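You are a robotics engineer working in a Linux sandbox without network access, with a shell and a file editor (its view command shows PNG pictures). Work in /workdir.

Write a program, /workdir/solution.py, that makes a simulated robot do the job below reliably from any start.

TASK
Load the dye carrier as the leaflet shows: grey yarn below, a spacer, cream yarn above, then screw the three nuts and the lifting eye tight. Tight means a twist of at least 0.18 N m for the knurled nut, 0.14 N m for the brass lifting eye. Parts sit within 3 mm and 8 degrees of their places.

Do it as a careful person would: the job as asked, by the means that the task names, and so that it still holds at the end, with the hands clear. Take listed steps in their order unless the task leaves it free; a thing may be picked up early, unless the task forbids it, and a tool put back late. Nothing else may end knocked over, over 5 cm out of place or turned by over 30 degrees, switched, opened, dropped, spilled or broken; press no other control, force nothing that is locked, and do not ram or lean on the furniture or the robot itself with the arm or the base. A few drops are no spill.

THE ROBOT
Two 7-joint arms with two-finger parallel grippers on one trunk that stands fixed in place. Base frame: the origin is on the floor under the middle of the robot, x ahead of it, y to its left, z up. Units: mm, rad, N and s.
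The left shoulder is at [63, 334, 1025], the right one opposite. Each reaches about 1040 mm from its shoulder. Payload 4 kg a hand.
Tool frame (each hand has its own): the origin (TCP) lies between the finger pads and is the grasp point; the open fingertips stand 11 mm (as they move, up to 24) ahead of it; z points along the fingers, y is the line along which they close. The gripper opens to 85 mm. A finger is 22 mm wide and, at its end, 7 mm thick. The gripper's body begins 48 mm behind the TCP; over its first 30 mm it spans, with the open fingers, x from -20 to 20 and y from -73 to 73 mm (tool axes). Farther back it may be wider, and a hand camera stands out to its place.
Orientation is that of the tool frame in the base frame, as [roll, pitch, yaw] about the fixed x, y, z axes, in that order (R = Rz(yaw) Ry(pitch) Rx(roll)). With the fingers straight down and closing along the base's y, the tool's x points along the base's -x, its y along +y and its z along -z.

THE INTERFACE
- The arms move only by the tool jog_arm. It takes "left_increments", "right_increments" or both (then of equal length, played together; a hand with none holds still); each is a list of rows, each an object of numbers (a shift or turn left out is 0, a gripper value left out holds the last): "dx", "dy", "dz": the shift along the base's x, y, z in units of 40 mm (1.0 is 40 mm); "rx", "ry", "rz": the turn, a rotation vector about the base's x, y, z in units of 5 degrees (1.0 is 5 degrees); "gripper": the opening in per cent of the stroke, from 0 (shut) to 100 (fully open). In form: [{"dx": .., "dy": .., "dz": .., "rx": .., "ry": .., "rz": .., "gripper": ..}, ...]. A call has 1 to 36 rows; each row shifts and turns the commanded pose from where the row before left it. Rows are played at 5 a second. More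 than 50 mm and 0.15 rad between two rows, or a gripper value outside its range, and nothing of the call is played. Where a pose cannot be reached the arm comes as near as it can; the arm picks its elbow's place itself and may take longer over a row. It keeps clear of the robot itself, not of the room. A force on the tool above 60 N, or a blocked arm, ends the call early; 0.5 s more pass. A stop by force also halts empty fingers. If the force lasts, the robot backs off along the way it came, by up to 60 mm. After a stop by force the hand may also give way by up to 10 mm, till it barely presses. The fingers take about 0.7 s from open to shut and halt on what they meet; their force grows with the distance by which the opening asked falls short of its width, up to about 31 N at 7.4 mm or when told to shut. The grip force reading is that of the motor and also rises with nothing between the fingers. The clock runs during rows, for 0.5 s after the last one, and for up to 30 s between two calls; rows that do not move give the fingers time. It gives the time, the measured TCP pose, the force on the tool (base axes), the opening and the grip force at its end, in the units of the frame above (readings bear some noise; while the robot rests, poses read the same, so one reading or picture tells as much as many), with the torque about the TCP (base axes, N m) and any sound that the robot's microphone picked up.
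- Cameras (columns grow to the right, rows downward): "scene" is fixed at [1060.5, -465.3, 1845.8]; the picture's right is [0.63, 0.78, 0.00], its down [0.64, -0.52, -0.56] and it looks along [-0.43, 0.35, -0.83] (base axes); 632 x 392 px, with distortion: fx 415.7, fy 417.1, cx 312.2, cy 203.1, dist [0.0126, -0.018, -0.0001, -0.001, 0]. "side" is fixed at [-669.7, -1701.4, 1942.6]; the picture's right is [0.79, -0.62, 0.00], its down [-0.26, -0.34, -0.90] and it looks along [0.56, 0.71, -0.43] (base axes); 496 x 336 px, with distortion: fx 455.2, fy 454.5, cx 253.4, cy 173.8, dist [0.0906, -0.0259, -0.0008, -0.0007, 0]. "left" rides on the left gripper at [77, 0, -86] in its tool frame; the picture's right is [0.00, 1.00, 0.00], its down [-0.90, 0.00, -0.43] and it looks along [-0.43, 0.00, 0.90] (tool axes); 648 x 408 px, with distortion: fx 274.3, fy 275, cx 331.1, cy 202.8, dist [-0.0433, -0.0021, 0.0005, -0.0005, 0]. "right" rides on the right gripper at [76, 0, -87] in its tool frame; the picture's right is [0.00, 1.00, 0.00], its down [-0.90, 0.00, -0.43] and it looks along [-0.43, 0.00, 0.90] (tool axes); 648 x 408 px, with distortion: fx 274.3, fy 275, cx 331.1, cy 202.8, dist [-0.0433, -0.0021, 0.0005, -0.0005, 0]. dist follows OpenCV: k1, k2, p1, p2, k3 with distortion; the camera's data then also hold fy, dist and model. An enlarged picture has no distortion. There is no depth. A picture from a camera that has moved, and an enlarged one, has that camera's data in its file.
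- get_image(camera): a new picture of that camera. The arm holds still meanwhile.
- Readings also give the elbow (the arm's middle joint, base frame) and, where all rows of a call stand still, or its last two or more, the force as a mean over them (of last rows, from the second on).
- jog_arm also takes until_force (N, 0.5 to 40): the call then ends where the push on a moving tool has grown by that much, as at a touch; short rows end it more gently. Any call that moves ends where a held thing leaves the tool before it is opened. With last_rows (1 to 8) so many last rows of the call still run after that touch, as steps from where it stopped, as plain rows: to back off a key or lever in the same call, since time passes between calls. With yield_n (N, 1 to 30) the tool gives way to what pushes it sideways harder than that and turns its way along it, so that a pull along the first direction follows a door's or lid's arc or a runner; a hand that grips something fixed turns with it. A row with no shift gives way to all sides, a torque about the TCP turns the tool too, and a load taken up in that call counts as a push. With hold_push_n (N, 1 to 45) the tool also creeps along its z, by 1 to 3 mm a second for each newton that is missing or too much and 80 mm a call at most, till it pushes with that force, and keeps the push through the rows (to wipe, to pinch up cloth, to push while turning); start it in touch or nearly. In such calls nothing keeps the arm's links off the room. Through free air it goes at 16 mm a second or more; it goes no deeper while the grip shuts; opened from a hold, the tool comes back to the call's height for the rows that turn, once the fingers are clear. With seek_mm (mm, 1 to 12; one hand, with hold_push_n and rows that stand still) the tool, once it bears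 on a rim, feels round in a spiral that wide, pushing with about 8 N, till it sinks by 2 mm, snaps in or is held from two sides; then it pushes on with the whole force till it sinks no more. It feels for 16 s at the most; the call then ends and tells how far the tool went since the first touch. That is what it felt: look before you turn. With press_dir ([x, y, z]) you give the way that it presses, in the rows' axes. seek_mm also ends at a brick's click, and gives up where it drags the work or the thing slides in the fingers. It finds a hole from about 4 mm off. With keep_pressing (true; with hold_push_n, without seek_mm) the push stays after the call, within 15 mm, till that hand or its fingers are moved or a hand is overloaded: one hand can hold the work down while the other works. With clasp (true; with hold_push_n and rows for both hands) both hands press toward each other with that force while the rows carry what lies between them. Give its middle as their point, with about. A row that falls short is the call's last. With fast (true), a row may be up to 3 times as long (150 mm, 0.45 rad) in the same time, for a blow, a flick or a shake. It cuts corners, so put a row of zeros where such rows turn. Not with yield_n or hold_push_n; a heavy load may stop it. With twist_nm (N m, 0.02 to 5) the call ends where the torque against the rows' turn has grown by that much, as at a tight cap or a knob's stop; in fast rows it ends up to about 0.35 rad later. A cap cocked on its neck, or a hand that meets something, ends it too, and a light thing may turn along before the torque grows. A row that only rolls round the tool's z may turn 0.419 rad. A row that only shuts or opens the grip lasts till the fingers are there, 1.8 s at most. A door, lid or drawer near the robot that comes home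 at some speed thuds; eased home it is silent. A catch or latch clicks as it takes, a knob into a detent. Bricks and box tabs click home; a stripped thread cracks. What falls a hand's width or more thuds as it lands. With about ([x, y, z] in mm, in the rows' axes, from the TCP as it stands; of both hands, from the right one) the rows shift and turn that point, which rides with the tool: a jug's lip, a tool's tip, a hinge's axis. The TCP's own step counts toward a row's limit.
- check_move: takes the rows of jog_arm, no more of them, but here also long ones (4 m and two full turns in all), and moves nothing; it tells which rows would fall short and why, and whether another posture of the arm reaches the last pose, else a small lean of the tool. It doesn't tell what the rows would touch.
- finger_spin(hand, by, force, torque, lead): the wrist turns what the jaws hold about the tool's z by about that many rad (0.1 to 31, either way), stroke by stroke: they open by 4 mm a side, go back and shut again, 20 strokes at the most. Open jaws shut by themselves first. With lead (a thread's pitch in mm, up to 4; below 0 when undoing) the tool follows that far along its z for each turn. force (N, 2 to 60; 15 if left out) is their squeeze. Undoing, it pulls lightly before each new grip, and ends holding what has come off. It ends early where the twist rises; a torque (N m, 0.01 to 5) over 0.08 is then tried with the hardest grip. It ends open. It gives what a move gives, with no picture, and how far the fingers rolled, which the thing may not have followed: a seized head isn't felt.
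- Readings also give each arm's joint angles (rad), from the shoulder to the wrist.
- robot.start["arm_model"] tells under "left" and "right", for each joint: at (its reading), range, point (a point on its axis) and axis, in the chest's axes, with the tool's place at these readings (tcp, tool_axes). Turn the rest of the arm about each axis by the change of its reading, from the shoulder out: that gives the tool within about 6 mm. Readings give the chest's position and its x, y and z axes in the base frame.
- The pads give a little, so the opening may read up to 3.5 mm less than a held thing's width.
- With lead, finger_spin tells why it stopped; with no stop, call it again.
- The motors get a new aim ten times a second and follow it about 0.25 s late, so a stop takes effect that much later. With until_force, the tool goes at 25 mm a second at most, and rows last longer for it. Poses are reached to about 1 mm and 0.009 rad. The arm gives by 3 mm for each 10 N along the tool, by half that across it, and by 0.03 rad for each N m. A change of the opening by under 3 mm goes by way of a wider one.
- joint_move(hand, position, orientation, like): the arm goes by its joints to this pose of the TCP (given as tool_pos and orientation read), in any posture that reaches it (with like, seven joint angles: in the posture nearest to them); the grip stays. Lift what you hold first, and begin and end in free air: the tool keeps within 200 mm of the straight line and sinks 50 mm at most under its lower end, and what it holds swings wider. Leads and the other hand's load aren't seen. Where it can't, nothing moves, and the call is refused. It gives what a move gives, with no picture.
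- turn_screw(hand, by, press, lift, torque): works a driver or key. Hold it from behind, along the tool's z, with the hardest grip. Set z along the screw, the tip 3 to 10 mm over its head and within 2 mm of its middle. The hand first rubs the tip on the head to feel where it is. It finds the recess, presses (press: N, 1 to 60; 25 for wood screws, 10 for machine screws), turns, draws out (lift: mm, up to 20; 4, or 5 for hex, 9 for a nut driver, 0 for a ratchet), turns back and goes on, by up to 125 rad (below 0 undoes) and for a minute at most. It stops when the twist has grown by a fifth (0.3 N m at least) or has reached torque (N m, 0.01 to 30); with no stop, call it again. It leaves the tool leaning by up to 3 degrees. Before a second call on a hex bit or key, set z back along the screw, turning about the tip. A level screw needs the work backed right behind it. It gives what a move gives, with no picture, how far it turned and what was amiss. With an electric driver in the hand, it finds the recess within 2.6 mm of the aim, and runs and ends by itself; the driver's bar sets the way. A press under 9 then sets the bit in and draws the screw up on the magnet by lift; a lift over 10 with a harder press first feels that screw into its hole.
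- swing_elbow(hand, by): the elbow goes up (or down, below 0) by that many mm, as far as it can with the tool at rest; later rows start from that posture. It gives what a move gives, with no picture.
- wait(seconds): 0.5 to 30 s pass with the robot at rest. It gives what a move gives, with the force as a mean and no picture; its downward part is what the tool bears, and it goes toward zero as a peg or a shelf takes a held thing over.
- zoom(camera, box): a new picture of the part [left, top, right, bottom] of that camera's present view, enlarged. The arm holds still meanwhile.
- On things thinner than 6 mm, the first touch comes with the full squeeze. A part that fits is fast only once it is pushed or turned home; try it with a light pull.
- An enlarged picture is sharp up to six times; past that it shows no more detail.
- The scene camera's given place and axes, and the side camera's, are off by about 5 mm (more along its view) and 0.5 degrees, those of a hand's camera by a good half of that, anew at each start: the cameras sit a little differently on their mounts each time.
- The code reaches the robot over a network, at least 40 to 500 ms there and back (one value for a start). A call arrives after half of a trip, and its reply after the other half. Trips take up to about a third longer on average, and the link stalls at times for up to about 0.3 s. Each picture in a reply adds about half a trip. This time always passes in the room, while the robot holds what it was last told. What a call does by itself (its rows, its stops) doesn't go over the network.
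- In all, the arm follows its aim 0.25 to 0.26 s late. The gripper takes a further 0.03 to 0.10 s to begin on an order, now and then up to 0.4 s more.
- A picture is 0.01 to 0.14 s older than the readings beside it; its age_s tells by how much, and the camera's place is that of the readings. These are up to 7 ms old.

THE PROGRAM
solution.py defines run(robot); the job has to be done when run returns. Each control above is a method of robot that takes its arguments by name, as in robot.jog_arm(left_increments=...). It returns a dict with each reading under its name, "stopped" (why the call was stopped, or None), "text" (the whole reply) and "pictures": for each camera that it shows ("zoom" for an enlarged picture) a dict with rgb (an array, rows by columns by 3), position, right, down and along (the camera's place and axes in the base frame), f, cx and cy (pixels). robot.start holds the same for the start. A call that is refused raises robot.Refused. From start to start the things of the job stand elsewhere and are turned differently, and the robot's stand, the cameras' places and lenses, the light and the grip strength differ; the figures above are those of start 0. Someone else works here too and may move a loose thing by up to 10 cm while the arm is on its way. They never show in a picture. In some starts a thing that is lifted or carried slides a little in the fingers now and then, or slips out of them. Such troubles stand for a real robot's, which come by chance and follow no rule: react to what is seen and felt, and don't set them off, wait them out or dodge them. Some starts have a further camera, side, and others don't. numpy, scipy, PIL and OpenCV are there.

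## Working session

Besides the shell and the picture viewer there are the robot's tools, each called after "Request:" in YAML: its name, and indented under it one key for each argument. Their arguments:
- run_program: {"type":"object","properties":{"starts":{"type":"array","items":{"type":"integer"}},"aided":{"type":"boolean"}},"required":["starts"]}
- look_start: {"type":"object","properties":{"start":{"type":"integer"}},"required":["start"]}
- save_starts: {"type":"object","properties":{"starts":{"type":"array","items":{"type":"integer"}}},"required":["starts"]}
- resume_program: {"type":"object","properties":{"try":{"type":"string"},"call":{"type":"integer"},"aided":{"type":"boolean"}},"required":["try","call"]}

Start 0 reads:
time_s: 0.0
left_tool_pos: [363.9, 95.1, 1160.8]
left_orientation: [-3.142, 0.0, 3.142]
left_ft_force: [0.1, -0.2, 0.0]
left_torque: [0.01, 0.01, 0.01]
left_gripper_width: 85.2
left_grip_force: 0.1
left_joint angles: [0.649, 0.171, -0.007, 1.302, 0.002, 1.669, 2.485]
left_elbow: [118.7, 287.3, 1437.2]
right_tool_pos: [424.3, -177.4, 1110.7]
right_orientation: [3.141, 0.0, -3.141]
right_ft_force: [0.5, -0.1, 0.0]
right_torque: [-0.01, 0.03, 0.02]
right_gripper_width: 85.2
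right_grip_force: 0.1
right_joint angles: [-0.29, 0.316, -0.96, 1.41, 0.258, 1.546, 2.489]
right_elbow: [179.8, -372.6, 1424.4]
chest position: [0.1, -0.1, 1025.0]
chest axes: [[1.0, 0.0, 0.0], [0.0, 1.0, 0.0], [0.0, 0.0, 1.0]]
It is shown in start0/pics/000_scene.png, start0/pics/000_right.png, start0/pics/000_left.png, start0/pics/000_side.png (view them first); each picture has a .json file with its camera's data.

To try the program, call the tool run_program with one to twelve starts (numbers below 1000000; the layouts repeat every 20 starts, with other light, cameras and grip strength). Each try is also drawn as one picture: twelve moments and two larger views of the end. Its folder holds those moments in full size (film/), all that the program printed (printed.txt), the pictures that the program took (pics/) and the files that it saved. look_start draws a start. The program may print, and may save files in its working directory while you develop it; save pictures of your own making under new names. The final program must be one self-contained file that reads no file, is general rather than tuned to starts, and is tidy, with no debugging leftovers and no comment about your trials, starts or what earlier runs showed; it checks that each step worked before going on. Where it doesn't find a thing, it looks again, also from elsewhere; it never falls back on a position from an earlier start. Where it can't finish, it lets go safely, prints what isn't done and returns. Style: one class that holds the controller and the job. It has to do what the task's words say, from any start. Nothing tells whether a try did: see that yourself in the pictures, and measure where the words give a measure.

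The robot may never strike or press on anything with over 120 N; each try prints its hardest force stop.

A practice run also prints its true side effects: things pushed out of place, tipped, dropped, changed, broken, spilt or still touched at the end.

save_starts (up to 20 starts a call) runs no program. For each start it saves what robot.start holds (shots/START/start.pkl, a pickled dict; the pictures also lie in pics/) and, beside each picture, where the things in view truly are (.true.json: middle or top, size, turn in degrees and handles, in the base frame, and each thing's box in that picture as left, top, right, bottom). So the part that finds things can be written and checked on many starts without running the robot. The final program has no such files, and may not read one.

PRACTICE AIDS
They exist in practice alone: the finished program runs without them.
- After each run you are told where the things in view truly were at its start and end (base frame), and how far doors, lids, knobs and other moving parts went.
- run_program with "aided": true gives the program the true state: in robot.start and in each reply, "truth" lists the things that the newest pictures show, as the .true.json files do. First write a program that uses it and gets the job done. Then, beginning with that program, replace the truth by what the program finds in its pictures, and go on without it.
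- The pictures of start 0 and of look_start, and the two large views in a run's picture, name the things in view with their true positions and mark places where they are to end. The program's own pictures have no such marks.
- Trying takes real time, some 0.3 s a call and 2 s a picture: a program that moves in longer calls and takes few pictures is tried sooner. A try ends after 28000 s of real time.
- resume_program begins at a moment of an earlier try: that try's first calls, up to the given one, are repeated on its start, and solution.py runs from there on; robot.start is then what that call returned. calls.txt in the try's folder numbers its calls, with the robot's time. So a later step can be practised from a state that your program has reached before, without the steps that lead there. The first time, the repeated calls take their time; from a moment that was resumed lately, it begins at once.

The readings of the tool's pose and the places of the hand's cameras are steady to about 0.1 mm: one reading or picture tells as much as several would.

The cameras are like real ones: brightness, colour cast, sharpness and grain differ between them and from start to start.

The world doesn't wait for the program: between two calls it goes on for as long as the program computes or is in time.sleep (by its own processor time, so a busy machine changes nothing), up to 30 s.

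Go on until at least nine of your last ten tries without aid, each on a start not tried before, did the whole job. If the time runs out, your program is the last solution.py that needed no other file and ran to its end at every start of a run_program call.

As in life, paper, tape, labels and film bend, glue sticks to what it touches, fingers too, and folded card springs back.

```bash
cd /workdir; ls -laR . | head -60; nproc; free -g; python3 -c "import cv2, scipy, numpy; print(cv2.__version__, scipy.__version__, numpy.__version__)"
```

```text
.:
total 16
drwxr-xr-x  4 agent agent 4096 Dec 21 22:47 .
drwxr-xr-x 22 root  root  4096 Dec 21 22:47 ..
drwxr-xr-x  2 agent agent 4096 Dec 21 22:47 pics
drwxr-xr-x  3 agent agent 4096 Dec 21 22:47 start0

./pics:
total 8
drwxr-xr-x 2 agent agent 4096 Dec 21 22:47 .
drwxr-xr-x 4 agent agent 4096 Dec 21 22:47 ..

./start0:
total 12
drwxr-xr-x 3 agent agent 4096 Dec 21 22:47 .
drwxr-xr-x 4 agent agent 4096 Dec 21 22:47 ..
drwxr-xr-x 2 agent agent 4096 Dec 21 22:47 pics

./start0/pics:
total 1320
drwxr-xr-x 2 agent agent   4096 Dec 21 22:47 .
drwxr-xr-x 3 agent agent   4096 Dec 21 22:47 ..
-rw-r--r-- 1 agent agent    273 Jan  1  1970 000_left.json
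-rw-r--r-- 1 agent agent 336374 Jan  1  1970 000_left.png
-rw-r--r-- 1 agent agent    275 Jan  1  1970 000_right.json
-rw-r--r-- 1 agent agent 314045 Jan  1  1970 000_right.png
-rw-r--r-- 1 agent agent    275 Jan  1  1970 000_scene.json
-rw-r--r-- 1 agent agent 393232 Jan  1  1970 000_scene.png
-rw-r--r-- 1 agent agent    278 Jan  1  1970 000_side.json
-rw-r--r-- 1 agent agent 272760 Jan  1  1970 000_side.png
2
               total        used        free      shared  buff/cache   available
Mem:               3           0           3           0           0           3
Swap:              0           0           0
4.12.0 1.16.1 2.3.5
```

View /workdir/start0/pics/000_scene.png

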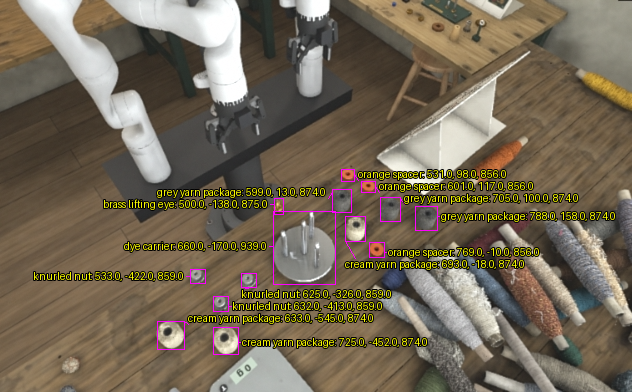

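View /workdir/start0/pics/000_right.png

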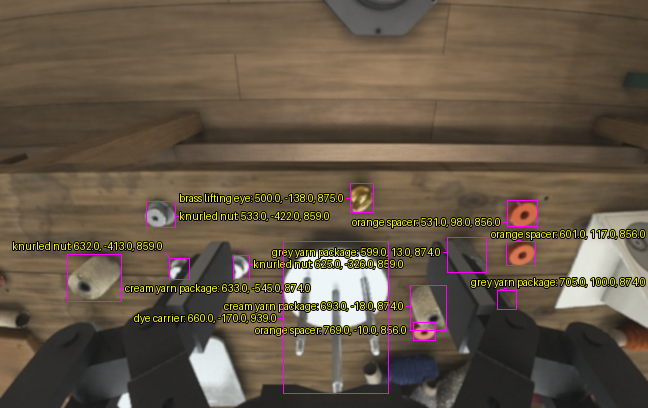

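View /workdir/start0/pics/000_left.png

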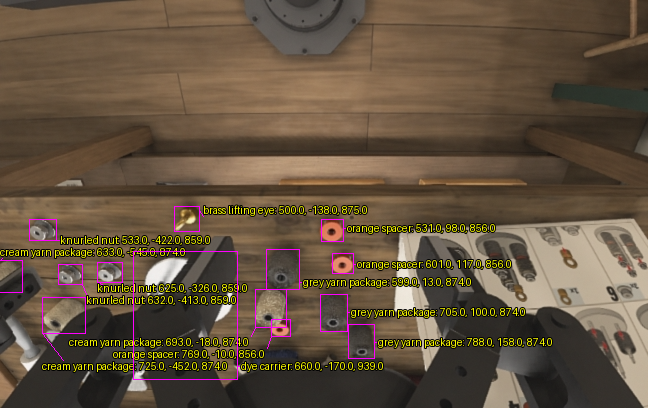

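View /workdir/start0/pics/000_side.png

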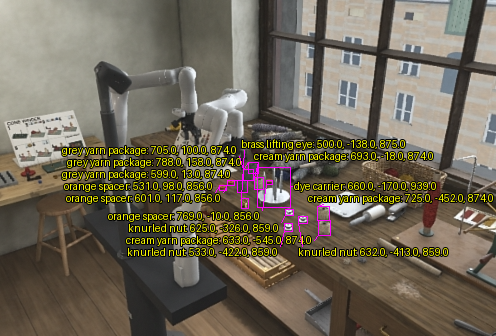

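Request:
save_starts:
  starts: [0,1,2,3,4,5,6,7,8,9,10,11,12,13,14,15,16,17,18,19]

```text
shots/0: start.pkl, pics/000_scene.true.json, pics/000_right.true.json, pics/000_left.true.json, pics/000_side.true.json
shots/1: start.pkl, pics/000_scene.true.json, pics/000_right.true.json, pics/000_left.true.json, pics/000_side.true.json
shots/2: start.pkl, pics/000_scene.true.json, pics/000_right.true.json, pics/000_left.true.json, pics/000_side.true.json
shots/3: start.pkl, pics/000_scene.true.json, pics/000_right.true.json, pics/000_left.true.json, pics/000_side.true.json
shots/4: start.pkl, pics/000_scene.true.json, pics/000_right.true.json, pics/000_left.true.json, pics/000_side.true.json
shots/5: start.pkl, pics/000_scene.true.json, pics/000_right.true.json, pics/000_left.true.json, pics/000_side.true.json
shots/6: start.pkl, pics/000_scene.true.json, pics/000_right.true.json, pics/000_left.true.json, pics/000_side.true.json
shots/7: start.pkl, pics/000_scene.true.json, pics/000_right.true.json, pics/000_left.true.json, pics/000_side.true.json
shots/8: start.pkl, pics/000_scene.true.json, pics/000_right.true.json, pics/000_left.true.json, pics/000_side.true.json
shots/9: start.pkl, pics/000_scene.true.json, pics/000_right.true.json, pics/000_left.true.json, pics/000_side.true.json
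shots/10: start.pkl, pics/000_scene.true.json, pics/000_right.true.json, pics/000_left.true.json, pics/000_side.true.json
shots/11: start.pkl, pics/000_scene.true.json, pics/000_right.true.json, pics/000_left.true.json, pics/000_side.true.json
shots/12: start.pkl, pics/000_scene.true.json, pics/000_right.true.json, pics/000_left.true.json, pics/000_side.true.json
shots/13: start.pkl, pics/000_scene.true.json, pics/000_right.true.json, pics/000_left.true.json, pics/000_side.true.json
shots/14: start.pkl, pics/000_scene.true.json, pics/000_right.true.json, pics/000_left.true.json, pics/000_side.true.json
shots/15: start.pkl, pics/000_scene.true.json, pics/000_right.true.json, pics/000_left.true.json, pics/000_side.true.json
shots/16: start.pkl, pics/000_scene.true.json, pics/000_right.true.json, pics/000_left.true.json, pics/000_side.true.json
shots/17: start.pkl, pics/000_scene.true.json, pics/000_right.true.json, pics/000_left.true.json, pics/000_side.true.json
shots/18: start.pkl, pics/000_scene.true.json, pics/000_right.true.json, pics/000_left.true.json, pics/000_side.true.json
shots/19: start.pkl, pics/000_scene.true.json, pics/000_right.true.json, pics/000_left.true.json, pics/000_side.true.json
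```

```bash
cd /workdir; cat start0/pics/*.json; ls -R shots | head -40
```

```text
{"position": [286.5, 94.0, 1246.6], "right": [0.0015, 1.0, 0.0002], "down": [0.9028, -0.0014, 0.4301], "along": [0.4301, -0.0006, -0.9028], "f": 274.3, "cx": 331.1, "cy": 202.8, "fy": 275.0, "dist": [-0.0433, -0.0021, 0.0005, -0.0005, 0], "model": "radial", "age_s": 0.046}{"position": [347.9, -178.3, 1197.8], "right": [0.0016, 1.0, 0.0006], "down": [0.9027, -0.0017, 0.4302], "along": [0.4302, -0.0002, -0.9027], "f": 274.3, "cx": 331.1, "cy": 202.8, "fy": 275.0, "dist": [-0.0433, -0.0021, 0.0005, -0.0005, 0], "model": "radial", "age_s": 0.023}{"position": [1060.5, -465.3, 1845.8], "right": [0.6309, 0.7759, 0.0], "down": [0.6441, -0.5237, -0.5575], "along": [-0.4326, 0.3517, -0.8302], "f": 415.7, "cx": 312.2, "cy": 203.1, "fy": 417.1, "dist": [0.0126, -0.018, -0.0001, -0.001, 0], "model": "radial", "age_s": 0.075}{"position": [-669.7, -1701.4, 1942.6], "right": [0.786, -0.6182, 0.0], "down": [-0.2647, -0.3365, -0.9037], "along": [0.5587, 0.7103, -0.4281], "f": 455.2, "cx": 253.4, "cy": 173.8, "fy": 454.5, "dist": [0.0906, -0.0259, -0.0008, -0.0007, 0], "model": "radial", "age_s": 0.087}shots:
0
1
10
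11
12
13
14
15
16
17
18
19
2
3
4
5
6
7
8
9

shots/0:
pics
start.pkl

shots/0/pics:
000_left.json
000_left.png
000_left.true.json
000_right.json
000_right.png
000_right.true.json
000_scene.json
000_scene.png
000_scene.true.json
000_side.json
000_side.png
000_side.true.json
```

```bash
cd /workdir; cat shots/0/pics/000_scene.true.json; echo; python3 -c "
import pickle
d=pickle.load(open('shots/0/start.pkl','rb'))
for k,v in d.items():
    if k=='pictures':
        for c,p in v.items(): print(c,{a:(b if a!='rgb' else b.shape) for a,b in p.items()})
    else: print(k,repr(v))
"
```

```text
{"time_s": 0.0, "things": [{"name": "grey yarn package", "centre": [788.0, 158.0, 874.0], "size": [51.0, 51.0, 48.0], "yaw": 81.0, "tilt": 0, "foot_top_z": [850.0, 898.0], "box": [415, 206, 437, 230]}, {"name": "cream yarn package", "centre": [693.0, -18.0, 874.0], "size": [51.0, 51.0, 48.0], "yaw": -165.0, "tilt": 0, "foot_top_z": [850.0, 898.0], "box": [345, 216, 365, 241]}, {"name": "orange spacer", "centre": [769.0, -10.0, 856.0], "size": [38.0, 38.0, 12.0], "yaw": -63.0, "tilt": 0, "foot_top_z": [850.0, 862.0], "box": [369, 242, 384, 257]}, {"name": "grey yarn package", "centre": [599.0, 13.0, 874.0], "size": [51.0, 51.0, 48.0], "yaw": -96.0, "tilt": 0, "foot_top_z": [850.0, 898.0], "box": [332, 189, 351, 212]}, {"name": "cream yarn package", "centre": [725.0, -452.0, 874.0], "size": [51.0, 51.0, 48.0], "yaw": 163.0, "tilt": 0, "foot_top_z": [850.0, 898.0], "box": [213, 327, 238, 354]}, {"name": "orange spacer", "centre": [601.0, 117.0, 856.0], "size": [38.0, 38.0, 12.0], "yaw": -59.0, "tilt": 0, "foot_top_z": [850.0, 862.0], "box": [361, 181, 375, 192]}, {"name": "grey yarn package", "centre": [705.0, 100.0, 874.0], "size": [51.0, 51.0, 48.0], "yaw": -82.0, "tilt": 0, "foot_top_z":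 [850.0, 898.0], "box": [380, 197, 400, 221]}, {"name": "cream yarn package", "centre": [633.0, -545.0, 874.0], "size": [51.0, 51.0, 48.0], "yaw": -52.0, "tilt": 0, "foot_top_z": [850.0, 898.0], "box": [157, 321, 184, 349]}, {"name": "orange spacer", "centre": [531.0, 98.0, 856.0], "size": [38.0, 38.0, 12.0], "yaw": -135.0, "tilt": 0, "foot_top_z": [850.0, 862.0], "box": [341, 169, 354, 181]}, {"name": "knurled nut", "centre": [625.0, -326.0, 859.0], "size": [38.0, 38.0, 18.0], "yaw": -55.0, "tilt": 0, "foot_top_z": [850.0, 868.0], "box": [241, 273, 256, 287]}, {"name": "knurled nut", "centre": [632.0, -413.0, 859.0], "size": [38.0, 38.0, 18.0], "yaw": -120.0, "tilt": 0, "foot_top_z": [850.0, 868.0], "box": [213, 296, 228, 311]}, {"name": "knurled nut", "centre": [533.0, -422.0, 859.0], "size": [38.0, 38.0, 18.0], "yaw": -38.0, "tilt": 0, "foot_top_z": [850.0, 868.0], "box": [190, 269, 205, 283]}, {"name": "brass lifting eye", "centre": [500.0, -138.0, 875.0], "size": [34.0, 26.0, 50.0], "yaw": -46.0, "tilt": 0, "foot_top_z": [850.0, 900.0], "box": [274, 198, 283, 214]}, {"name": "dye carrier", "centre": [660.0, -170.0, 939.0], "size": [164.0, 164.0, 178.0], "yaw": -90.0, "tilt": 0, "foot_top_z": [850.0, 1028.0], "box": [273, 211, 335, 284]}]}
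stopped None
text 'time_s: 0.0\nleft_tool_pos: [363.9, 95.1, 1160.8]\nleft_orientation: [-3.142, 0.0, 3.142]\nleft_ft_force: [0.1, -0.2, 0.0]\nleft_torque: [0.01, 0.01, 0.01]\nleft_gripper_width: 85.2\nleft_grip_force: 0.1\nleft_joint angles: [0.649, 0.171, -0.007, 1.302, 0.002, 1.669, 2.485]\nleft_elbow: [118.7, 287.3, 1437.2]\nright_tool_pos: [424.3, -177.4, 1110.7]\nright_orientation: [3.141, 0.0, -3.141]\nright_ft_force: [0.5, -0.1, 0.0]\nright_torque: [-0.01, 0.03, 0.02]\nright_gripper_width: 85.2\nright_grip_force: 0.1\nright_joint angles: [-0.29, 0.316, -0.96, 1.41, 0.258, 1.546, 2.489]\nright_elbow: [179.8, -372.6, 1424.4]\nchest position: [0.1, -0.1, 1025.0]\nchest axes: [[1.0, 0.0, 0.0], [0.0, 1.0, 0.0], [0.0, 0.0, 1.0]]'
time_s 0.0
left_tool_pos [363.9, 95.1, 1160.8]
left_orientation [-3.142, 0.0, 3.142]
left_ft_force [0.1, -0.2, 0.0]
left_torque [0.01, 0.01, 0.01]
left_gripper_width 85.2
left_grip_force 0.1
left_joint angles [0.649, 0.171, -0.007, 1.302, 0.002, 1.669, 2.485]
left_elbow [118.7, 287.3, 1437.2]
right_tool_pos [424.3, -177.4, 1110.7]
right_orientation [3.141, 0.0, -3.141]
right_ft_force [0.5, -0.1, 0.0]
right_torque [-0.01, 0.03, 0.02]
right_gripper_width 85.2
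right_grip_force 0.1
right_joint angles [-0.29, 0.316, -0.96, 1.41, 0.258, 1.546, 2.489]
right_elbow [179.8, -372.6, 1424.4]
chest position [0.1, -0.1, 1025.0]
chest axes [[1.0, 0.0, 0.0], [0.0, 1.0, 0.0], [0.0, 0.0, 1.0]]
scene {'position': array([1060.5, -465.3, 1845.8]), 'right': array([0.6309, 0.7759, 0.    ]), 'down': array([ 0.6441, -0.5237, -0.5575]), 'along': array([-0.4326,  0.3517, -0.8302]), 'f': 415.7, 'cx': 312.2, 'cy': 203.1, 'fy': 417.1, 'dist': array([ 0.0126, -0.018 , -0.0001, -0.001 ,  0.    ]), 'model': 'radial', 'age_s': 0.075, 'rgb': (392, 632, 3)}
right {'position': array([ 347.9, -178.3, 1197.8]), 'right': array([1.6e-03, 1.0e+00, 6.0e-04]), 'down': array([ 0.9027, -0.0017,  0.4302]), 'along': array([ 4.302e-01, -2.000e-04, -9.027e-01]), 'f': 274.3, 'cx': 331.1, 'cy': 202.8, 'fy': 275.0, 'dist': array([-0.0433, -0.0021,  0.0005, -0.0005,  0.    ]), 'model': 'radial', 'age_s': 0.023, 'rgb': (408, 648, 3)}
left {'position': array([ 286.5,   94. , 1246.6]), 'right': array([1.5e-03, 1.0e+00, 2.0e-04]), 'down': array([ 0.9028, -0.0014,  0.4301]), 'along': array([ 4.301e-01, -6.000e-04, -9.028e-01]), 'f': 274.3, 'cx': 331.1, 'cy': 202.8, 'fy': 275.0, 'dist': array([-0.0433, -0.0021,  0.0005, -0.0005,  0.    ]), 'model': 'radial', 'age_s': 0.046, 'rgb': (408, 648, 3)}
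side {'position': array([ -669.7, -1701.4,  1942.6]), 'right': array([ 0.786 , -0.6182,  0.    ]), 'down': array([-0.2647, -0.3365, -0.9037]), 'along': array([ 0.5587,  0.7103, -0.4281]), 'f': 455.2, 'cx': 253.4, 'cy': 173.8, 'fy': 454.5, 'dist': array([ 0.0906, -0.0259, -0.0008, -0.0007,  0.    ]), 'model': 'radial', 'age_s': 0.087, 'rgb': (336, 496, 3)}
arm_model {'left': {'at': [0.64874, 0.17034, -0.00681, 1.30236, 0.00087, 1.66871, 2.48605], 'range': [[-3.05433, 3.05433], [-2.19911, 2.19911], [-3.05433, 3.05433], [0.03491, 2.53073], [-3.05433, 3.05433], [-2.04204, 2.04204], [-3.05433, 3.05433]], 'point': [[60.0, 330.0, -128.4], [63.2, 334.3, 0.0], [95.5, 317.8, 207.3], [120.0, 291.2, 414.7], [280.6, 159.8, 435.1], [364.1, 95.4, 445.5], [364.0, 95.2, 278.0]], 'axis': [[0.0, 0.0, -1.0], [0.6042, 0.7968, 0.0], [0.135, -0.1024, 0.9855], [0.6096, 0.7927, -0.0012], [0.789, -0.6065, 0.098], [0.6095, 0.7928, -0.0003], [0.0, -0.0003, -1.0]], 'slides': [False, False, False, False, False, False, False], 'tcp': [364.0, 95.1, 136.0], 'tool_axes': [[-1.0, -0.0001, 0.0], [-0.0001, 1.0, -0.0003], [0.0, -0.0003, -1.0]]}, 'right': {'at': [-0.28938, 0.31608, -0.95958, 1.41058, 0.25744, 1.54619, 2.48901], 'range': [[-3.05433, 3.05433], [-2.19911, 2.19911], [-3.05433, 3.05433], [0.03491, 2.53073], [-3.05433, 3.05433], [-2.04204, 2.04204], [-3.05433, 3.05433]], 'point': [[60.0, -330.0, -128.4], [58.5, -335.2, 0.0], [119.3, -359.9, 200.0], [178.3, -373.7, 401.5], [340.2, -242.2, 398.0], [424.2, -177.8, 395.5], [424.1, -177.6, 228.0]], 'axis': [[0.0, 0.0, 1.0], [0.2854, 0.9584, 0.0], [-0.298, 0.0887, -0.9504], [-0.5822, 0.7721, 0.2546], [-0.7943, -0.607, 0.0245], [-0.6072, 0.7946, 0.0], [-0.0001, -0.0001, 1.0]], 'slides': [False, False, False, False, False, False, False], 'tcp': [424.1, -177.6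, 86.0], 'tool_axes': [[-1.0, 0.0, -0.0001], [0.0, 1.0, 0.0001], [0.0001, 0.0001, -1.0]]}}
```

```bash
cd /workdir; cat > summ.py <<'E'
import pickle, json, numpy as np, cv2
for s in range(20):
    d=pickle.load(open(f'shots/{s}/start.pkl','rb'))
    t=json.load(open(f'shots/{s}/pics/000_scene.true.json'))['things']
    print(s,'L',d['left_tool_pos'],'R',d['right_tool_pos'],'chest',d['chest position'],d['chest axes'],list(d['pictures']), d['pictures']['scene']['position'], d['pictures']['scene']['f'], d['pictures']['scene']['rgb'].shape, d['pictures']['left']['f'],d['pictures']['left']['rgb'].shape, 'sh',d['arm_model']['left']['point'][1])
    by={}
    for x in t: by.setdefault(x['name'],[]).append(x)
    for n,l in by.items(): print('   ',n,l[0]['size'],l[0]['foot_top_z'],[(int(x['centre'][0]),int(x['centre'][1]))+((int(x['yaw']),) if len(l)==1 else ()) for x in l])
E
python3 summ.py
```

```text
0 L [363.9, 95.1, 1160.8] R [424.3, -177.4, 1110.7] chest [0.1, -0.1, 1025.0] [[1.0, 0.0, 0.0], [0.0, 1.0, 0.0], [0.0, 0.0, 1.0]] ['scene', 'right', 'left', 'side'] [1060.5 -465.3 1845.8] 415.7 (392, 632, 3) 274.3 (408, 648, 3) sh [63.2, 334.3, 0.0]
    grey yarn package [51.0, 51.0, 48.0] [850.0, 898.0] [(788, 158), (599, 13), (705, 100)]
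    cream yarn package [51.0, 51.0, 48.0] [850.0, 898.0] [(693, -18), (725, -452), (633, -545)]
    orange spacer [38.0, 38.0, 12.0] [850.0, 862.0] [(769, -10), (601, 117), (531, 98)]
    knurled nut [38.0, 38.0, 18.0] [850.0, 868.0] [(625, -326), (632, -413), (533, -422)]
    brass lifting eye [34.0, 26.0, 50.0] [850.0, 900.0] [(500, -138, -46)]
    dye carrier [164.0, 164.0, 178.0] [850.0, 1028.0] [(660, -170, -90)]
1 L [368.2, 77.2, 1160.6] R [366.9, -277.7, 1146.1] chest [0.2, 0.2, 1024.8] [[1.0, -0.0002, 0.0], [0.0002, 1.0, 0.0], [0.0, 0.0, 1.0]] ['scene', 'right', 'left', 'side'] [1059.   754.6 2076.4] 536.1 (392, 632, 3) 274.3 (408, 648, 3) sh [63.0, 334.5, 0.0]
    grey yarn package [51.0, 51.0, 48.0] [850.0, 898.0] [(778, 104), (571, 95), (654, 65)]
    cream yarn package [51.0, 51.0, 48.0] [850.0, 898.0] [(520, -152), (817, -284), (667, -474)]
    orange spacer [38.0, 38.0, 12.0] [850.0, 862.0] [(644, -41), (731, -37), (569, 2)]
    knurled nut [38.0, 38.0, 18.0] [850.0, 868.0] [(706, -297), (634, -395), (541, -313)]
    brass lifting eye [34.0, 26.0, 50.0] [850.0, 900.0] [(593, -461, 23)]
    dye carrier [164.0, 164.0, 178.0] [850.0, 1028.0] [(660, -170, -90)]
2 L [405.0, 218.0, 1135.0] R [368.1, -77.8, 1185.0] chest [0.0, 0.0, 1024.9] [[1.0, -0.0002, 0.0], [0.0002, 1.0, 0.0], [0.0, 0.0, 1.0]] ['scene', 'right', 'left', 'side'] [1277.7  688.1 1567.9] 512.9 (392, 632, 3) 274.3 (408, 648, 3) sh [60.8, 335.3, 0.0]
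    grey yarn package [51.0, 51.0, 48.0] [850.0, 898.0] [(562, 163), (697, 48), (728, 231)]
    cream yarn package [51.0, 51.0, 48.0] [850.0, 898.0] [(474, -198), (620, -543), (669, -333)]
    orange spacer [38.0, 38.0, 12.0] [850.0, 862.0] [(475, -36), (608, 67), (684, 136)]
    knurled nut [38.0, 38.0, 18.0] [850.0, 868.0] [(756, -127), (736, -231), (559, -344)]
    brass lifting eye [34.0, 26.0, 50.0] [850.0, 900.0] [(479, 165, -165)]
    leaflet [420.0, 193.0, 265.0] [850.0, 1115.0] [(551, 436, -88)]
    dye carrier [164.0, 164.0, 178.0] [850.0, 1028.0] [(610, -120, -90)]
3 L [356.3, 120.7, 1195.6] R [349.5, -139.0, 1168.4] chest [-0.1, -0.1, 1024.7] [[1.0, -0.0002, 0.0], [0.0002, 1.0, 0.0], [0.0, 0.0, 1.0]] ['scene', 'right', 'left', 'side'] [1075.1  595.2 1825.8] 443.6 (392, 632, 3) 274.3 (408, 648, 3) sh [62.8, 334.6, 0.0]
    grey yarn package [51.0, 51.0, 48.0] [850.0, 898.0] [(491, 66), (585, 78), (667, 137)]
    cream yarn package [51.0, 51.0, 48.0] [850.0, 898.0] [(634, -355), (621, -232), (452, -429)]
    orange spacer [38.0, 38.0, 12.0] [850.0, 862.0] [(516, 217), (691, -128), (748, 326)]
    knurled nut [38.0, 38.0, 18.0] [850.0, 868.0] [(429, -157), (536, -464), (558, -355)]
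    brass lifting eye [34.0, 26.0, 50.0] [850.0, 900.0] [(421, -216, -169)]
    dye carrier [164.0, 164.0, 178.0] [850.0, 1028.0] [(560, -70, -90)]
4 L [370.0, 67.4, 1173.4] R [380.4, -259.0, 1148.0] chest [0.0, 0.0, 1024.8] [[1.0, -0.0002, 0.0], [0.0002, 1.0, 0.0], [0.0, 0.0, 1.0]] ['scene', 'right', 'left', 'side'] [1214.9  532.1 1746.9] 481.4 (392, 632, 3) 274.3 (408, 648, 3) sh [63.5, 334.1, 0.0]
    grey yarn package [51.0, 51.0, 48.0] [850.0, 898.0] [(559, 8), (659, -20), (686, 139)]
    cream yarn package [51.0, 51.0, 48.0] [850.0, 898.0] [(477, -85), (643, -470), (541, -535)]
    orange spacer [38.0, 38.0, 12.0] [850.0, 862.0] [(481, 106), (473, 0), (611, 137)]
    knurled nut [38.0, 38.0, 18.0] [850.0, 868.0] [(511, -430), (783, -219), (541, -323)]
    brass lifting eye [34.0, 26.0, 50.0] [850.0, 900.0] [(575, -445, 90)]
    dye carrier [164.0, 164.0, 178.0] [850.0, 1028.0] [(610, -170, -90)]
5 L [351.4, 296.6, 1153.6] R [458.5, -35.5, 1143.0] chest [-0.2, -0.0, 1024.8] [[1.0, -0.0002, 0.0], [0.0002, 1.0, 0.0], [0.0, 0.0, 1.0]] ['scene', 'right', 'left', 'side'] [ 568.5  755.5 1871.3] 368.8 (392, 632, 3) 274.3 (408, 648, 3) sh [65.2, 331.3, 0.0]
    grey yarn package [51.0, 51.0, 48.0] [850.0, 898.0] [(767, 351), (491, 266), (686, 202)]
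    cream yarn package [51.0, 51.0, 48.0] [850.0, 898.0] [(768, -125), (527, -215), (606, -274)]
    orange spacer [38.0, 38.0, 12.0] [850.0, 862.0] [(599, 205), (697, 117), (450, 83)]
    knurled nut [38.0, 38.0, 18.0] [850.0, 868.0] [(524, 143), (448, -223), (548, -370)]
    brass lifting eye [34.0, 26.0, 50.0] [850.0, 900.0] [(470, -43, 53)]
    dye carrier [164.0, 164.0, 178.0] [850.0, 1028.0] [(610, -20, -90)]
    leaflet [420.0, 193.0, 265.0] [850.0, 1115.0] [(559, 569, -87)]
6 L [398.8, 228.9, 1154.8] R [431.6, -158.5, 1117.5] chest [-0.1, -0.0, 1024.7] [[1.0, -0.0002, 0.0], [0.0002, 1.0, 0.0], [0.0, 0.0, 1.0]] ['scene', 'right', 'left', 'side'] [1024.9 -468.  1729.5] 451.8 (392, 632, 3) 274.3 (408, 648, 3) sh [57.3, 334.6, 0.0]
    grey yarn package [51.0, 51.0, 48.0] [850.0, 898.0] [(590, 233), (793, -42), (477, 276)]
    cream yarn package [51.0, 51.0, 48.0] [850.0, 898.0] [(661, -259), (528, -308), (526, -406)]
    orange spacer [38.0, 38.0, 12.0] [850.0, 862.0] [(474, 92), (502, 164), (698, 300)]
    knurled nut [38.0, 38.0, 18.0] [850.0, 868.0] [(476, -200), (547, -193), (456, -47)]
    brass lifting eye [34.0, 26.0, 50.0] [850.0, 900.0] [(686, -140, -124)]
    dye carrier [164.0, 164.0, 178.0] [850.0, 1028.0] [(610, -20, -90)]
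    leaflet [420.0, 193.0, 265.0] [850.0, 1115.0] [(570, 568, -84)]
7 L [332.3, 550.0, 1135.0] R [296.5, -588.1, 1174.7] chest [-0.1, -0.0, 1024.8] [[1.0, -0.0002, 0.0], [0.0002, 1.0, 0.0], [0.0, 0.0, 1.0]] ['scene', 'right', 'left', 'side'] [1135.3  961.4 1676.4] 394.5 (392, 632, 3) 274.3 (408, 648, 3) sh [57.5, 334.7, 0.0]
    grey yarn package [51.0, 51.0, 48.0] [850.0, 898.0] [(831, -93), (556, 160), (622, 252)]
    cream yarn package [51.0, 51.0, 48.0] [850.0, 898.0] [(539, -409), (514, -104), (606, -242)]
    orange spacer [38.0, 38.0, 12.0] [850.0, 862.0] [(522, -231), (580, 62), (665, 106)]
    knurled nut [38.0, 38.0, 18.0] [850.0, 868.0] [(708, -210), (650, -481), (721, -322)]
    brass lifting eye [34.0, 26.0, 50.0] [850.0, 900.0] [(585, -329, -80)]
    leaflet [420.0, 193.0, 265.0] [850.0, 1115.0] [(615, 529, -89)]
    wad of wool waste [32.0, 32.0, 14.0] [850.0, 864.0] [(545, -655, 10)]
8 L [434.0, 151.5, 1136.6] R [349.3, -139.8, 1193.9] chest [0.1, -0.2, 1024.8] [[1.0, -0.0002, 0.0], [0.0002, 1.0, 0.0], [0.0, 0.0, 1.0]] ['scene', 'right', 'left', 'side'] [ 980.4  707.7 1788.8] 399.5 (392, 632, 3) 274.3 (408, 648, 3) sh [60.7, 335.3, 0.0]
    grey yarn package [51.0, 51.0, 48.0] [850.0, 898.0] [(549, 111), (463, 150), (723, 261)]
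    cream yarn package [51.0, 51.0, 48.0] [850.0, 898.0] [(585, -361), (595, -487), (449, -376)]
    orange spacer [38.0, 38.0, 12.0] [850.0, 862.0] [(442, 17), (661, 81), (678, 7)]
    knurled nut [38.0, 38.0, 18.0] [850.0, 868.0] [(498, -264), (412, -215), (434, -48)]
    brass lifting eye [34.0, 26.0, 50.0] [850.0, 900.0] [(779, -198, 98)]
    dye carrier [164.0, 164.0, 178.0] [850.0, 1028.0] [(560, -120, -90)]
    leaflet [420.0, 193.0, 265.0] [850.0, 1115.0] [(506, 481, -87)]
    navy yarn ball [48.0, 48.0, 90.0] [844.0, 902.0] [(756, 26, -173)]
9 L [455.3, 64.0, 1079.5] R [373.5, -269.1, 1191.8] chest [0.1, 0.0, 1024.6] [[1.0, -0.0002, 0.0], [0.0002, 1.0, 0.0], [0.0, 0.0, 1.0]] ['scene', 'right', 'left', 'side'] [1251.2 -710.9 1549.1] 511.3 (392, 632, 3) 274.3 (408, 648, 3) sh [62.8, 334.6, 0.0]
    grey yarn package [51.0, 51.0, 48.0] [850.0, 898.0] [(521, 14), (607, 64), (691, 191)]
    cream yarn package [51.0, 51.0, 48.0] [850.0, 898.0] [(484, -474), (753, -241), (635, -448)]
    orange spacer [38.0, 38.0, 12.0] [850.0, 862.0] [(771, -134), (489, 92), (587, 190)]
    knurled nut [38.0, 38.0, 18.0] [850.0, 868.0] [(641, -559), (625, -274), (488, -317)]
    brass lifting eye [34.0, 26.0, 50.0] [850.0, 900.0] [(494, -202, 5)]
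    dye carrier [164.0, 164.0, 178.0] [850.0, 1028.0] [(610, -120, -90)]
    navy yarn ball [48.0, 48.0, 90.0] [844.0, 902.0] [(806, 26, -173)]
    leaflet [420.0, 193.0, 265.0] [850.0, 1115.0] [(533, 449, -90)]
10 L [430.6, 161.1, 1122.5] R [399.3, -228.0, 1182.6] chest [0.0, 0.1, 1024.9] [[1.0, -0.0002, 0.0], [0.0002, 1.0, 0.0], [0.0, 0.0, 1.0]] ['scene', 'right', 'left', 'side'] [1293.2 -830.5 1829.5] 536.1 (392, 632, 3) 274.3 (408, 648, 3) sh [60.6, 335.3, 0.0]
    grey yarn package [51.0, 51.0, 48.0] [850.0, 898.0] [(622, 206), (477, -27), (642, 106)]
    cream yarn package [51.0, 51.0, 48.0] [850.0, 898.0] [(610, -273), (745, -164), (531, -207)]
    orange spacer [38.0, 38.0, 12.0] [850.0, 862.0] [(481, 49), (555, 64), (465, 205)]
    knurled nut [38.0, 38.0, 18.0] [850.0, 868.0] [(712, 70), (573, -385), (484, -335)]
    brass lifting eye [34.0, 26.0, 50.0] [850.0, 900.0] [(668, -435, 89)]
    dye carrier [164.0, 164.0, 178.0] [850.0, 1028.0] [(610, -70, -90)]
    leaflet [420.0, 193.0, 265.0] [850.0, 1115.0] [(580, 506, -94)]
11 L [386.2, 250.0, 1132.4] R [437.7, -141.0, 1079.4] chest [0.1, -0.1, 1024.8] [[1.0, -0.0002, 0.0], [0.0002, 1.0, 0.0], [0.0, 0.0, 1.0]] ['scene', 'right', 'left', 'side'] [1130.1  946.7 1608.5] 429.9 (392, 632, 3) 274.3 (408, 648, 3) sh [64.1, 326.5, 0.0]
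    grey yarn package [51.0, 51.0, 48.0] [850.0, 898.0] [(743, 216), (520, 192), (534, 295)]
    cream yarn package [51.0, 51.0, 48.0] [850.0, 898.0] [(787, -98), (665, -186), (644, -366)]
    orange spacer [38.0, 38.0, 12.0] [850.0, 862.0] [(672, 312), (515, 74), (633, 228)]
    knurled nut [38.0, 38.0, 18.0] [850.0, 868.0] [(645, -109), (538, -286), (530, -182)]
    brass lifting eye [34.0, 26.0, 50.0] [850.0, 900.0] [(549, -85, -88)]
    dye carrier [164.0, 164.0, 178.0] [850.0, 1028.0] [(660, 30, -90)]
12 L [457.5, 47.6, 1173.4] R [341.6, -308.1, 1172.3] chest [0.1, 0.0, 1024.8] [[1.0, -0.0002, 0.0], [0.0002, 1.0, 0.0], [0.0, 0.0, 1.0]] ['scene', 'right', 'left', 'side'] [1143.3  696.1 1673.7] 398.8 (392, 632, 3) 274.3 (408, 648, 3) sh [62.8, 334.6, 0.0]
    grey yarn package [51.0, 51.0, 48.0] [850.0, 898.0] [(473, -183), (465, -81), (562, 137)]
    cream yarn package [51.0, 51.0, 48.0] [850.0, 898.0] [(747, -217), (601, -256), (508, -260)]
    orange spacer [38.0, 38.0, 12.0] [850.0, 862.0] [(685, 108), (467, 147), (566, 28)]
    knurled nut [38.0, 38.0, 18.0] [850.0, 868.0] [(638, -540), (635, -357), (577, -453)]
    brass lifting eye [34.0, 26.0, 50.0] [850.0, 900.0] [(500, 5, 77)]
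    dye carrier [164.0, 164.0, 178.0] [850.0, 1028.0] [(610, -120, -90)]
13 L [369.8, 273.2, 1182.3] R [449.8, -95.3, 1079.3] chest [0.1, 0.0, 1024.8] [[1.0, -0.0002, 0.0], [0.0002, 1.0, 0.0], [0.0, 0.0, 1.0]] ['scene', 'right', 'left', 'side'] [1109.6  958.3 1591.5] 419.5 (392, 632, 3) 274.3 (408, 648, 3) sh [55.6, 333.1, 0.0]
    grey yarn package [51.0, 51.0, 48.0] [850.0, 898.0] [(595, 348), (642, 221), (683, 299)]
    cream yarn package [51.0, 51.0, 48.0] [850.0, 898.0] [(559, -126), (478, 58), (465, -157)]
    orange spacer [38.0, 38.0, 12.0] [850.0, 862.0] [(473, 190), (515, 273), (810, 399)]
    knurled nut [38.0, 38.0, 18.0] [850.0, 868.0] [(620, -212), (541, -206), (649, -300)]
    brass lifting eye [34.0, 26.0, 50.0] [850.0, 900.0] [(546, 169, -138)]
    dye carrier [164.0, 164.0, 178.0] [850.0, 1028.0] [(610, 30, -90)]Traceback (most recent call last):
  File "/workdir/summ.py", line 8, in <module>
    for n,l in by.items(): print('   ',n,l[0]['size'],l[0]['foot_top_z'],[(int(x['centre'][0]),int(x['centre'][1]))+((int(x['yaw']),) if len(l)==1 else ()) for x in l])
                                         ~~~~^^^^^^^^
KeyError: 'size'
```

```bash
cd /workdir; sed -i "s/l\[0\]\['size'\],l\[0\]\['foot_top_z'\],\[(int(x\['centre'\]\[0\]),int(x\['centre'\]\[1\]))+((int(x\['yaw'\]),) if len(l)==1 else ()) for x in l\])/*(([(int(x['centre'][0]),int(x['centre'][1]))+((int(x['yaw']),) if len(l)==1 else ()) for x in l],) if 'size' in l[0] else l))/" summ.py; sed -i 's/range(20)/range(13,20)/' summ.py; python3 summ.py
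cat > mont.py <<'E'
import pickle, json, numpy as np, cv2
for k in range(0,20,4):
    ims=[]
    for s in range(k,k+4):
        d=pickle.load(open(f'shots/{s}/start.pkl','rb'))
        im=cv2.resize(d['pictures']['scene']['rgb'][:,:,::-1],None,fx=1.5,fy=1.5,interpolation=cv2.INTER_CUBIC)
        cv2.putText(im,str(s),(5,25),0,1,(0,255,255),2)
        ims.append(im)
    cv2.imwrite(f'pics/m{k}.png',np.vstack([np.hstack(ims[:2]),np.hstack(ims[2:])]))
E
python3 mont.py
```

```text
13 L [369.8, 273.2, 1182.3] R [449.8, -95.3, 1079.3] chest [0.1, 0.0, 1024.8] [[1.0, -0.0002, 0.0], [0.0002, 1.0, 0.0], [0.0, 0.0, 1.0]] ['scene', 'right', 'left', 'side'] [1109.6  958.3 1591.5] 419.5 (392, 632, 3) 274.3 (408, 648, 3) sh [55.6, 333.1, 0.0]
    grey yarn package [(595, 348), (642, 221), (683, 299)]
    cream yarn package [(559, -126), (478, 58), (465, -157)]
    orange spacer [(473, 190), (515, 273), (810, 399)]
    knurled nut [(620, -212), (541, -206), (649, -300)]
    brass lifting eye [(546, 169, -138)]
    dye carrier [(610, 30, -90)]
    yarn scale tare button {'name': 'yarn scale tare button', 'centre': [758.0, -311.0, 869.0], 'handles': [[758.0, -311.0, 871.0]], 'moves': 'slides', 'axis': [0.0, 0.0, -1.0], 'now': -0.0, 'shut_open': [0.0, 2.0]}
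14 L [424.9, 175.6, 1105.9] R [422.2, -182.5, 1138.5] chest [0.0, -0.1, 1024.8] [[1.0, -0.0002, 0.0], [0.0002, 1.0, 0.0], [0.0, 0.0, 1.0]] ['scene', 'right', 'left', 'side'] [1183.3  827.6 2136.6] 536.1 (392, 632, 3) 274.3 (408, 648, 3) sh [58.7, 335.2, 0.0]
    grey yarn package [(552, -208), (677, 196), (658, 102)]
    cream yarn package [(650, -217), (551, -512), (493, -319)]
    orange spacer [(590, 91), (543, 214), (731, 106)]
    knurled nut [(490, 101), (572, -298), (755, -163)]
    brass lifting eye [(472, -8, -124)]
    dye carrier [(610, -70, -90)]
    leaflet [(561, 531, -90)]
15 L [377.3, 262.7, 1143.4] R [452.3, -83.2, 1079.3] chest [0.1, 0.1, 1024.7] [[1.0, -0.0002, 0.0], [0.0002, 1.0, 0.0], [0.0, 0.0, 1.0]] ['scene', 'right', 'left', 'side'] [1227.1  794.9 1612.6] 529.4 (392, 632, 3) 274.3 (408, 648, 3) sh [60.1, 335.4, 0.0]
    grey yarn package [(521, 243), (682, 374), (639, 119)]
    cream yarn package [(413, -345), (541, -293), (425, -106)]
    orange spacer [(702, -83), (419, 83), (667, 230)]
    knurled nut [(528, 163), (602, -212), (529, -193)]
    brass lifting eye [(540, -385, -75)]
    dye carrier [(560, -20, -90)]
    leaflet [(524, 560, -89)]
    navy yarn ball [(756, 126, -173)]
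16 L [381.4, 256.8, 1152.5] R [356.9, -119.5, 1162.6] chest [-0.0, -0.1, 1024.6] [[1.0, 0.0, 0.0], [0.0, 1.0, 0.0], [0.0, 0.0, 1.0]] ['scene', 'right', 'left', 'side'] [1095.2  695.  1848.8] 432.1 (392, 632, 3) 274.3 (408, 648, 3) sh [55.7, 333.2, 0.0]
    grey yarn package [(400, 283), (655, 359), (580, 266)]
    cream yarn package [(528, -132), (468, -238), (604, -318)]
    orange spacer [(497, 185), (535, 381), (671, 198)]
    knurled nut [(506, -332), (411, -30), (615, -239)]
    brass lifting eye [(414, -105, 135)]
    dye carrier [(560, 30, -90)]
17 L [366.2, 85.5, 1151.3] R [411.7, -204.7, 1122.4] chest [-0.1, 0.2, 1024.8] [[1.0, -0.0002, 0.0], [0.0002, 1.0, 0.0], [0.0, 0.0, 1.0]] ['scene', 'right', 'left', 'side'] [1316.7  833.4 1950.6] 536.1 (392, 632, 3) 274.3 (408, 648, 3) sh [63.2, 334.3, 0.0]
    grey yarn package [(636, 30), (717, 81), (613, 106)]
    cream yarn package [(646, -397), (562, -399), (648, -279)]
    orange spacer [(556, 18), (464, 1), (480, 102)]
    knurled nut [(485, -352), (471, -457), (647, -503)]
    brass lifting eye [(546, -319, -77)]
    dye carrier [(610, -120, -90)]
18 L [338.1, 164.5, 1204.6] R [356.0, -121.6, 1176.1] chest [0.0, -0.1, 1024.9] [[1.0, 0.0, 0.0], [0.0, 1.0, 0.0], [0.0, 0.0, 1.0]] ['scene', 'right', 'left', 'side'] [1045.1  894.1 1690.8] 385.5 (392, 632, 3) 274.3 (408, 648, 3) sh [63.0, 334.5, 0.0]
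    grey yarn package [(770, -64), (587, 287), (716, 147)]
    cream yarn package [(562, -405), (475, -178), (679, -246)]
    orange spacer [(648, -152), (466, 222), (740, 339)]
    knurled nut [(547, 146), (476, 97), (485, -407)]
    brass lifting eye [(573, -295, 36)]
    dye carrier [(610, -20, -90)]
19 L [375.6, 265.1, 1176.8] R [371.2, -61.9, 1186.3] chest [-0.2, -0.1, 1024.8] [[1.0, -0.0002, 0.0], [0.0002, 1.0, 0.0], [0.0, 0.0, 1.0]] ['scene', 'right', 'left', 'side'] [ 775.7  945.5 1650.1] 389.2 (392, 632, 3) 274.3 (408, 648, 3) sh [55.6, 333.1, 0.0]
    grey yarn package [(785, 233), (647, 145), (522, 216)]
    cream yarn package [(722, -157), (693, -342), (528, -238)]
    orange spacer [(516, -108), (737, 120), (676, 263)]
    knurled nut [(523, 66), (606, -436), (516, -354)]
    brass lifting eye [(544, 138, 51)]
    dye carrier [(660, -20, -90)]
    leaflet [(615, 555, -88)]
```

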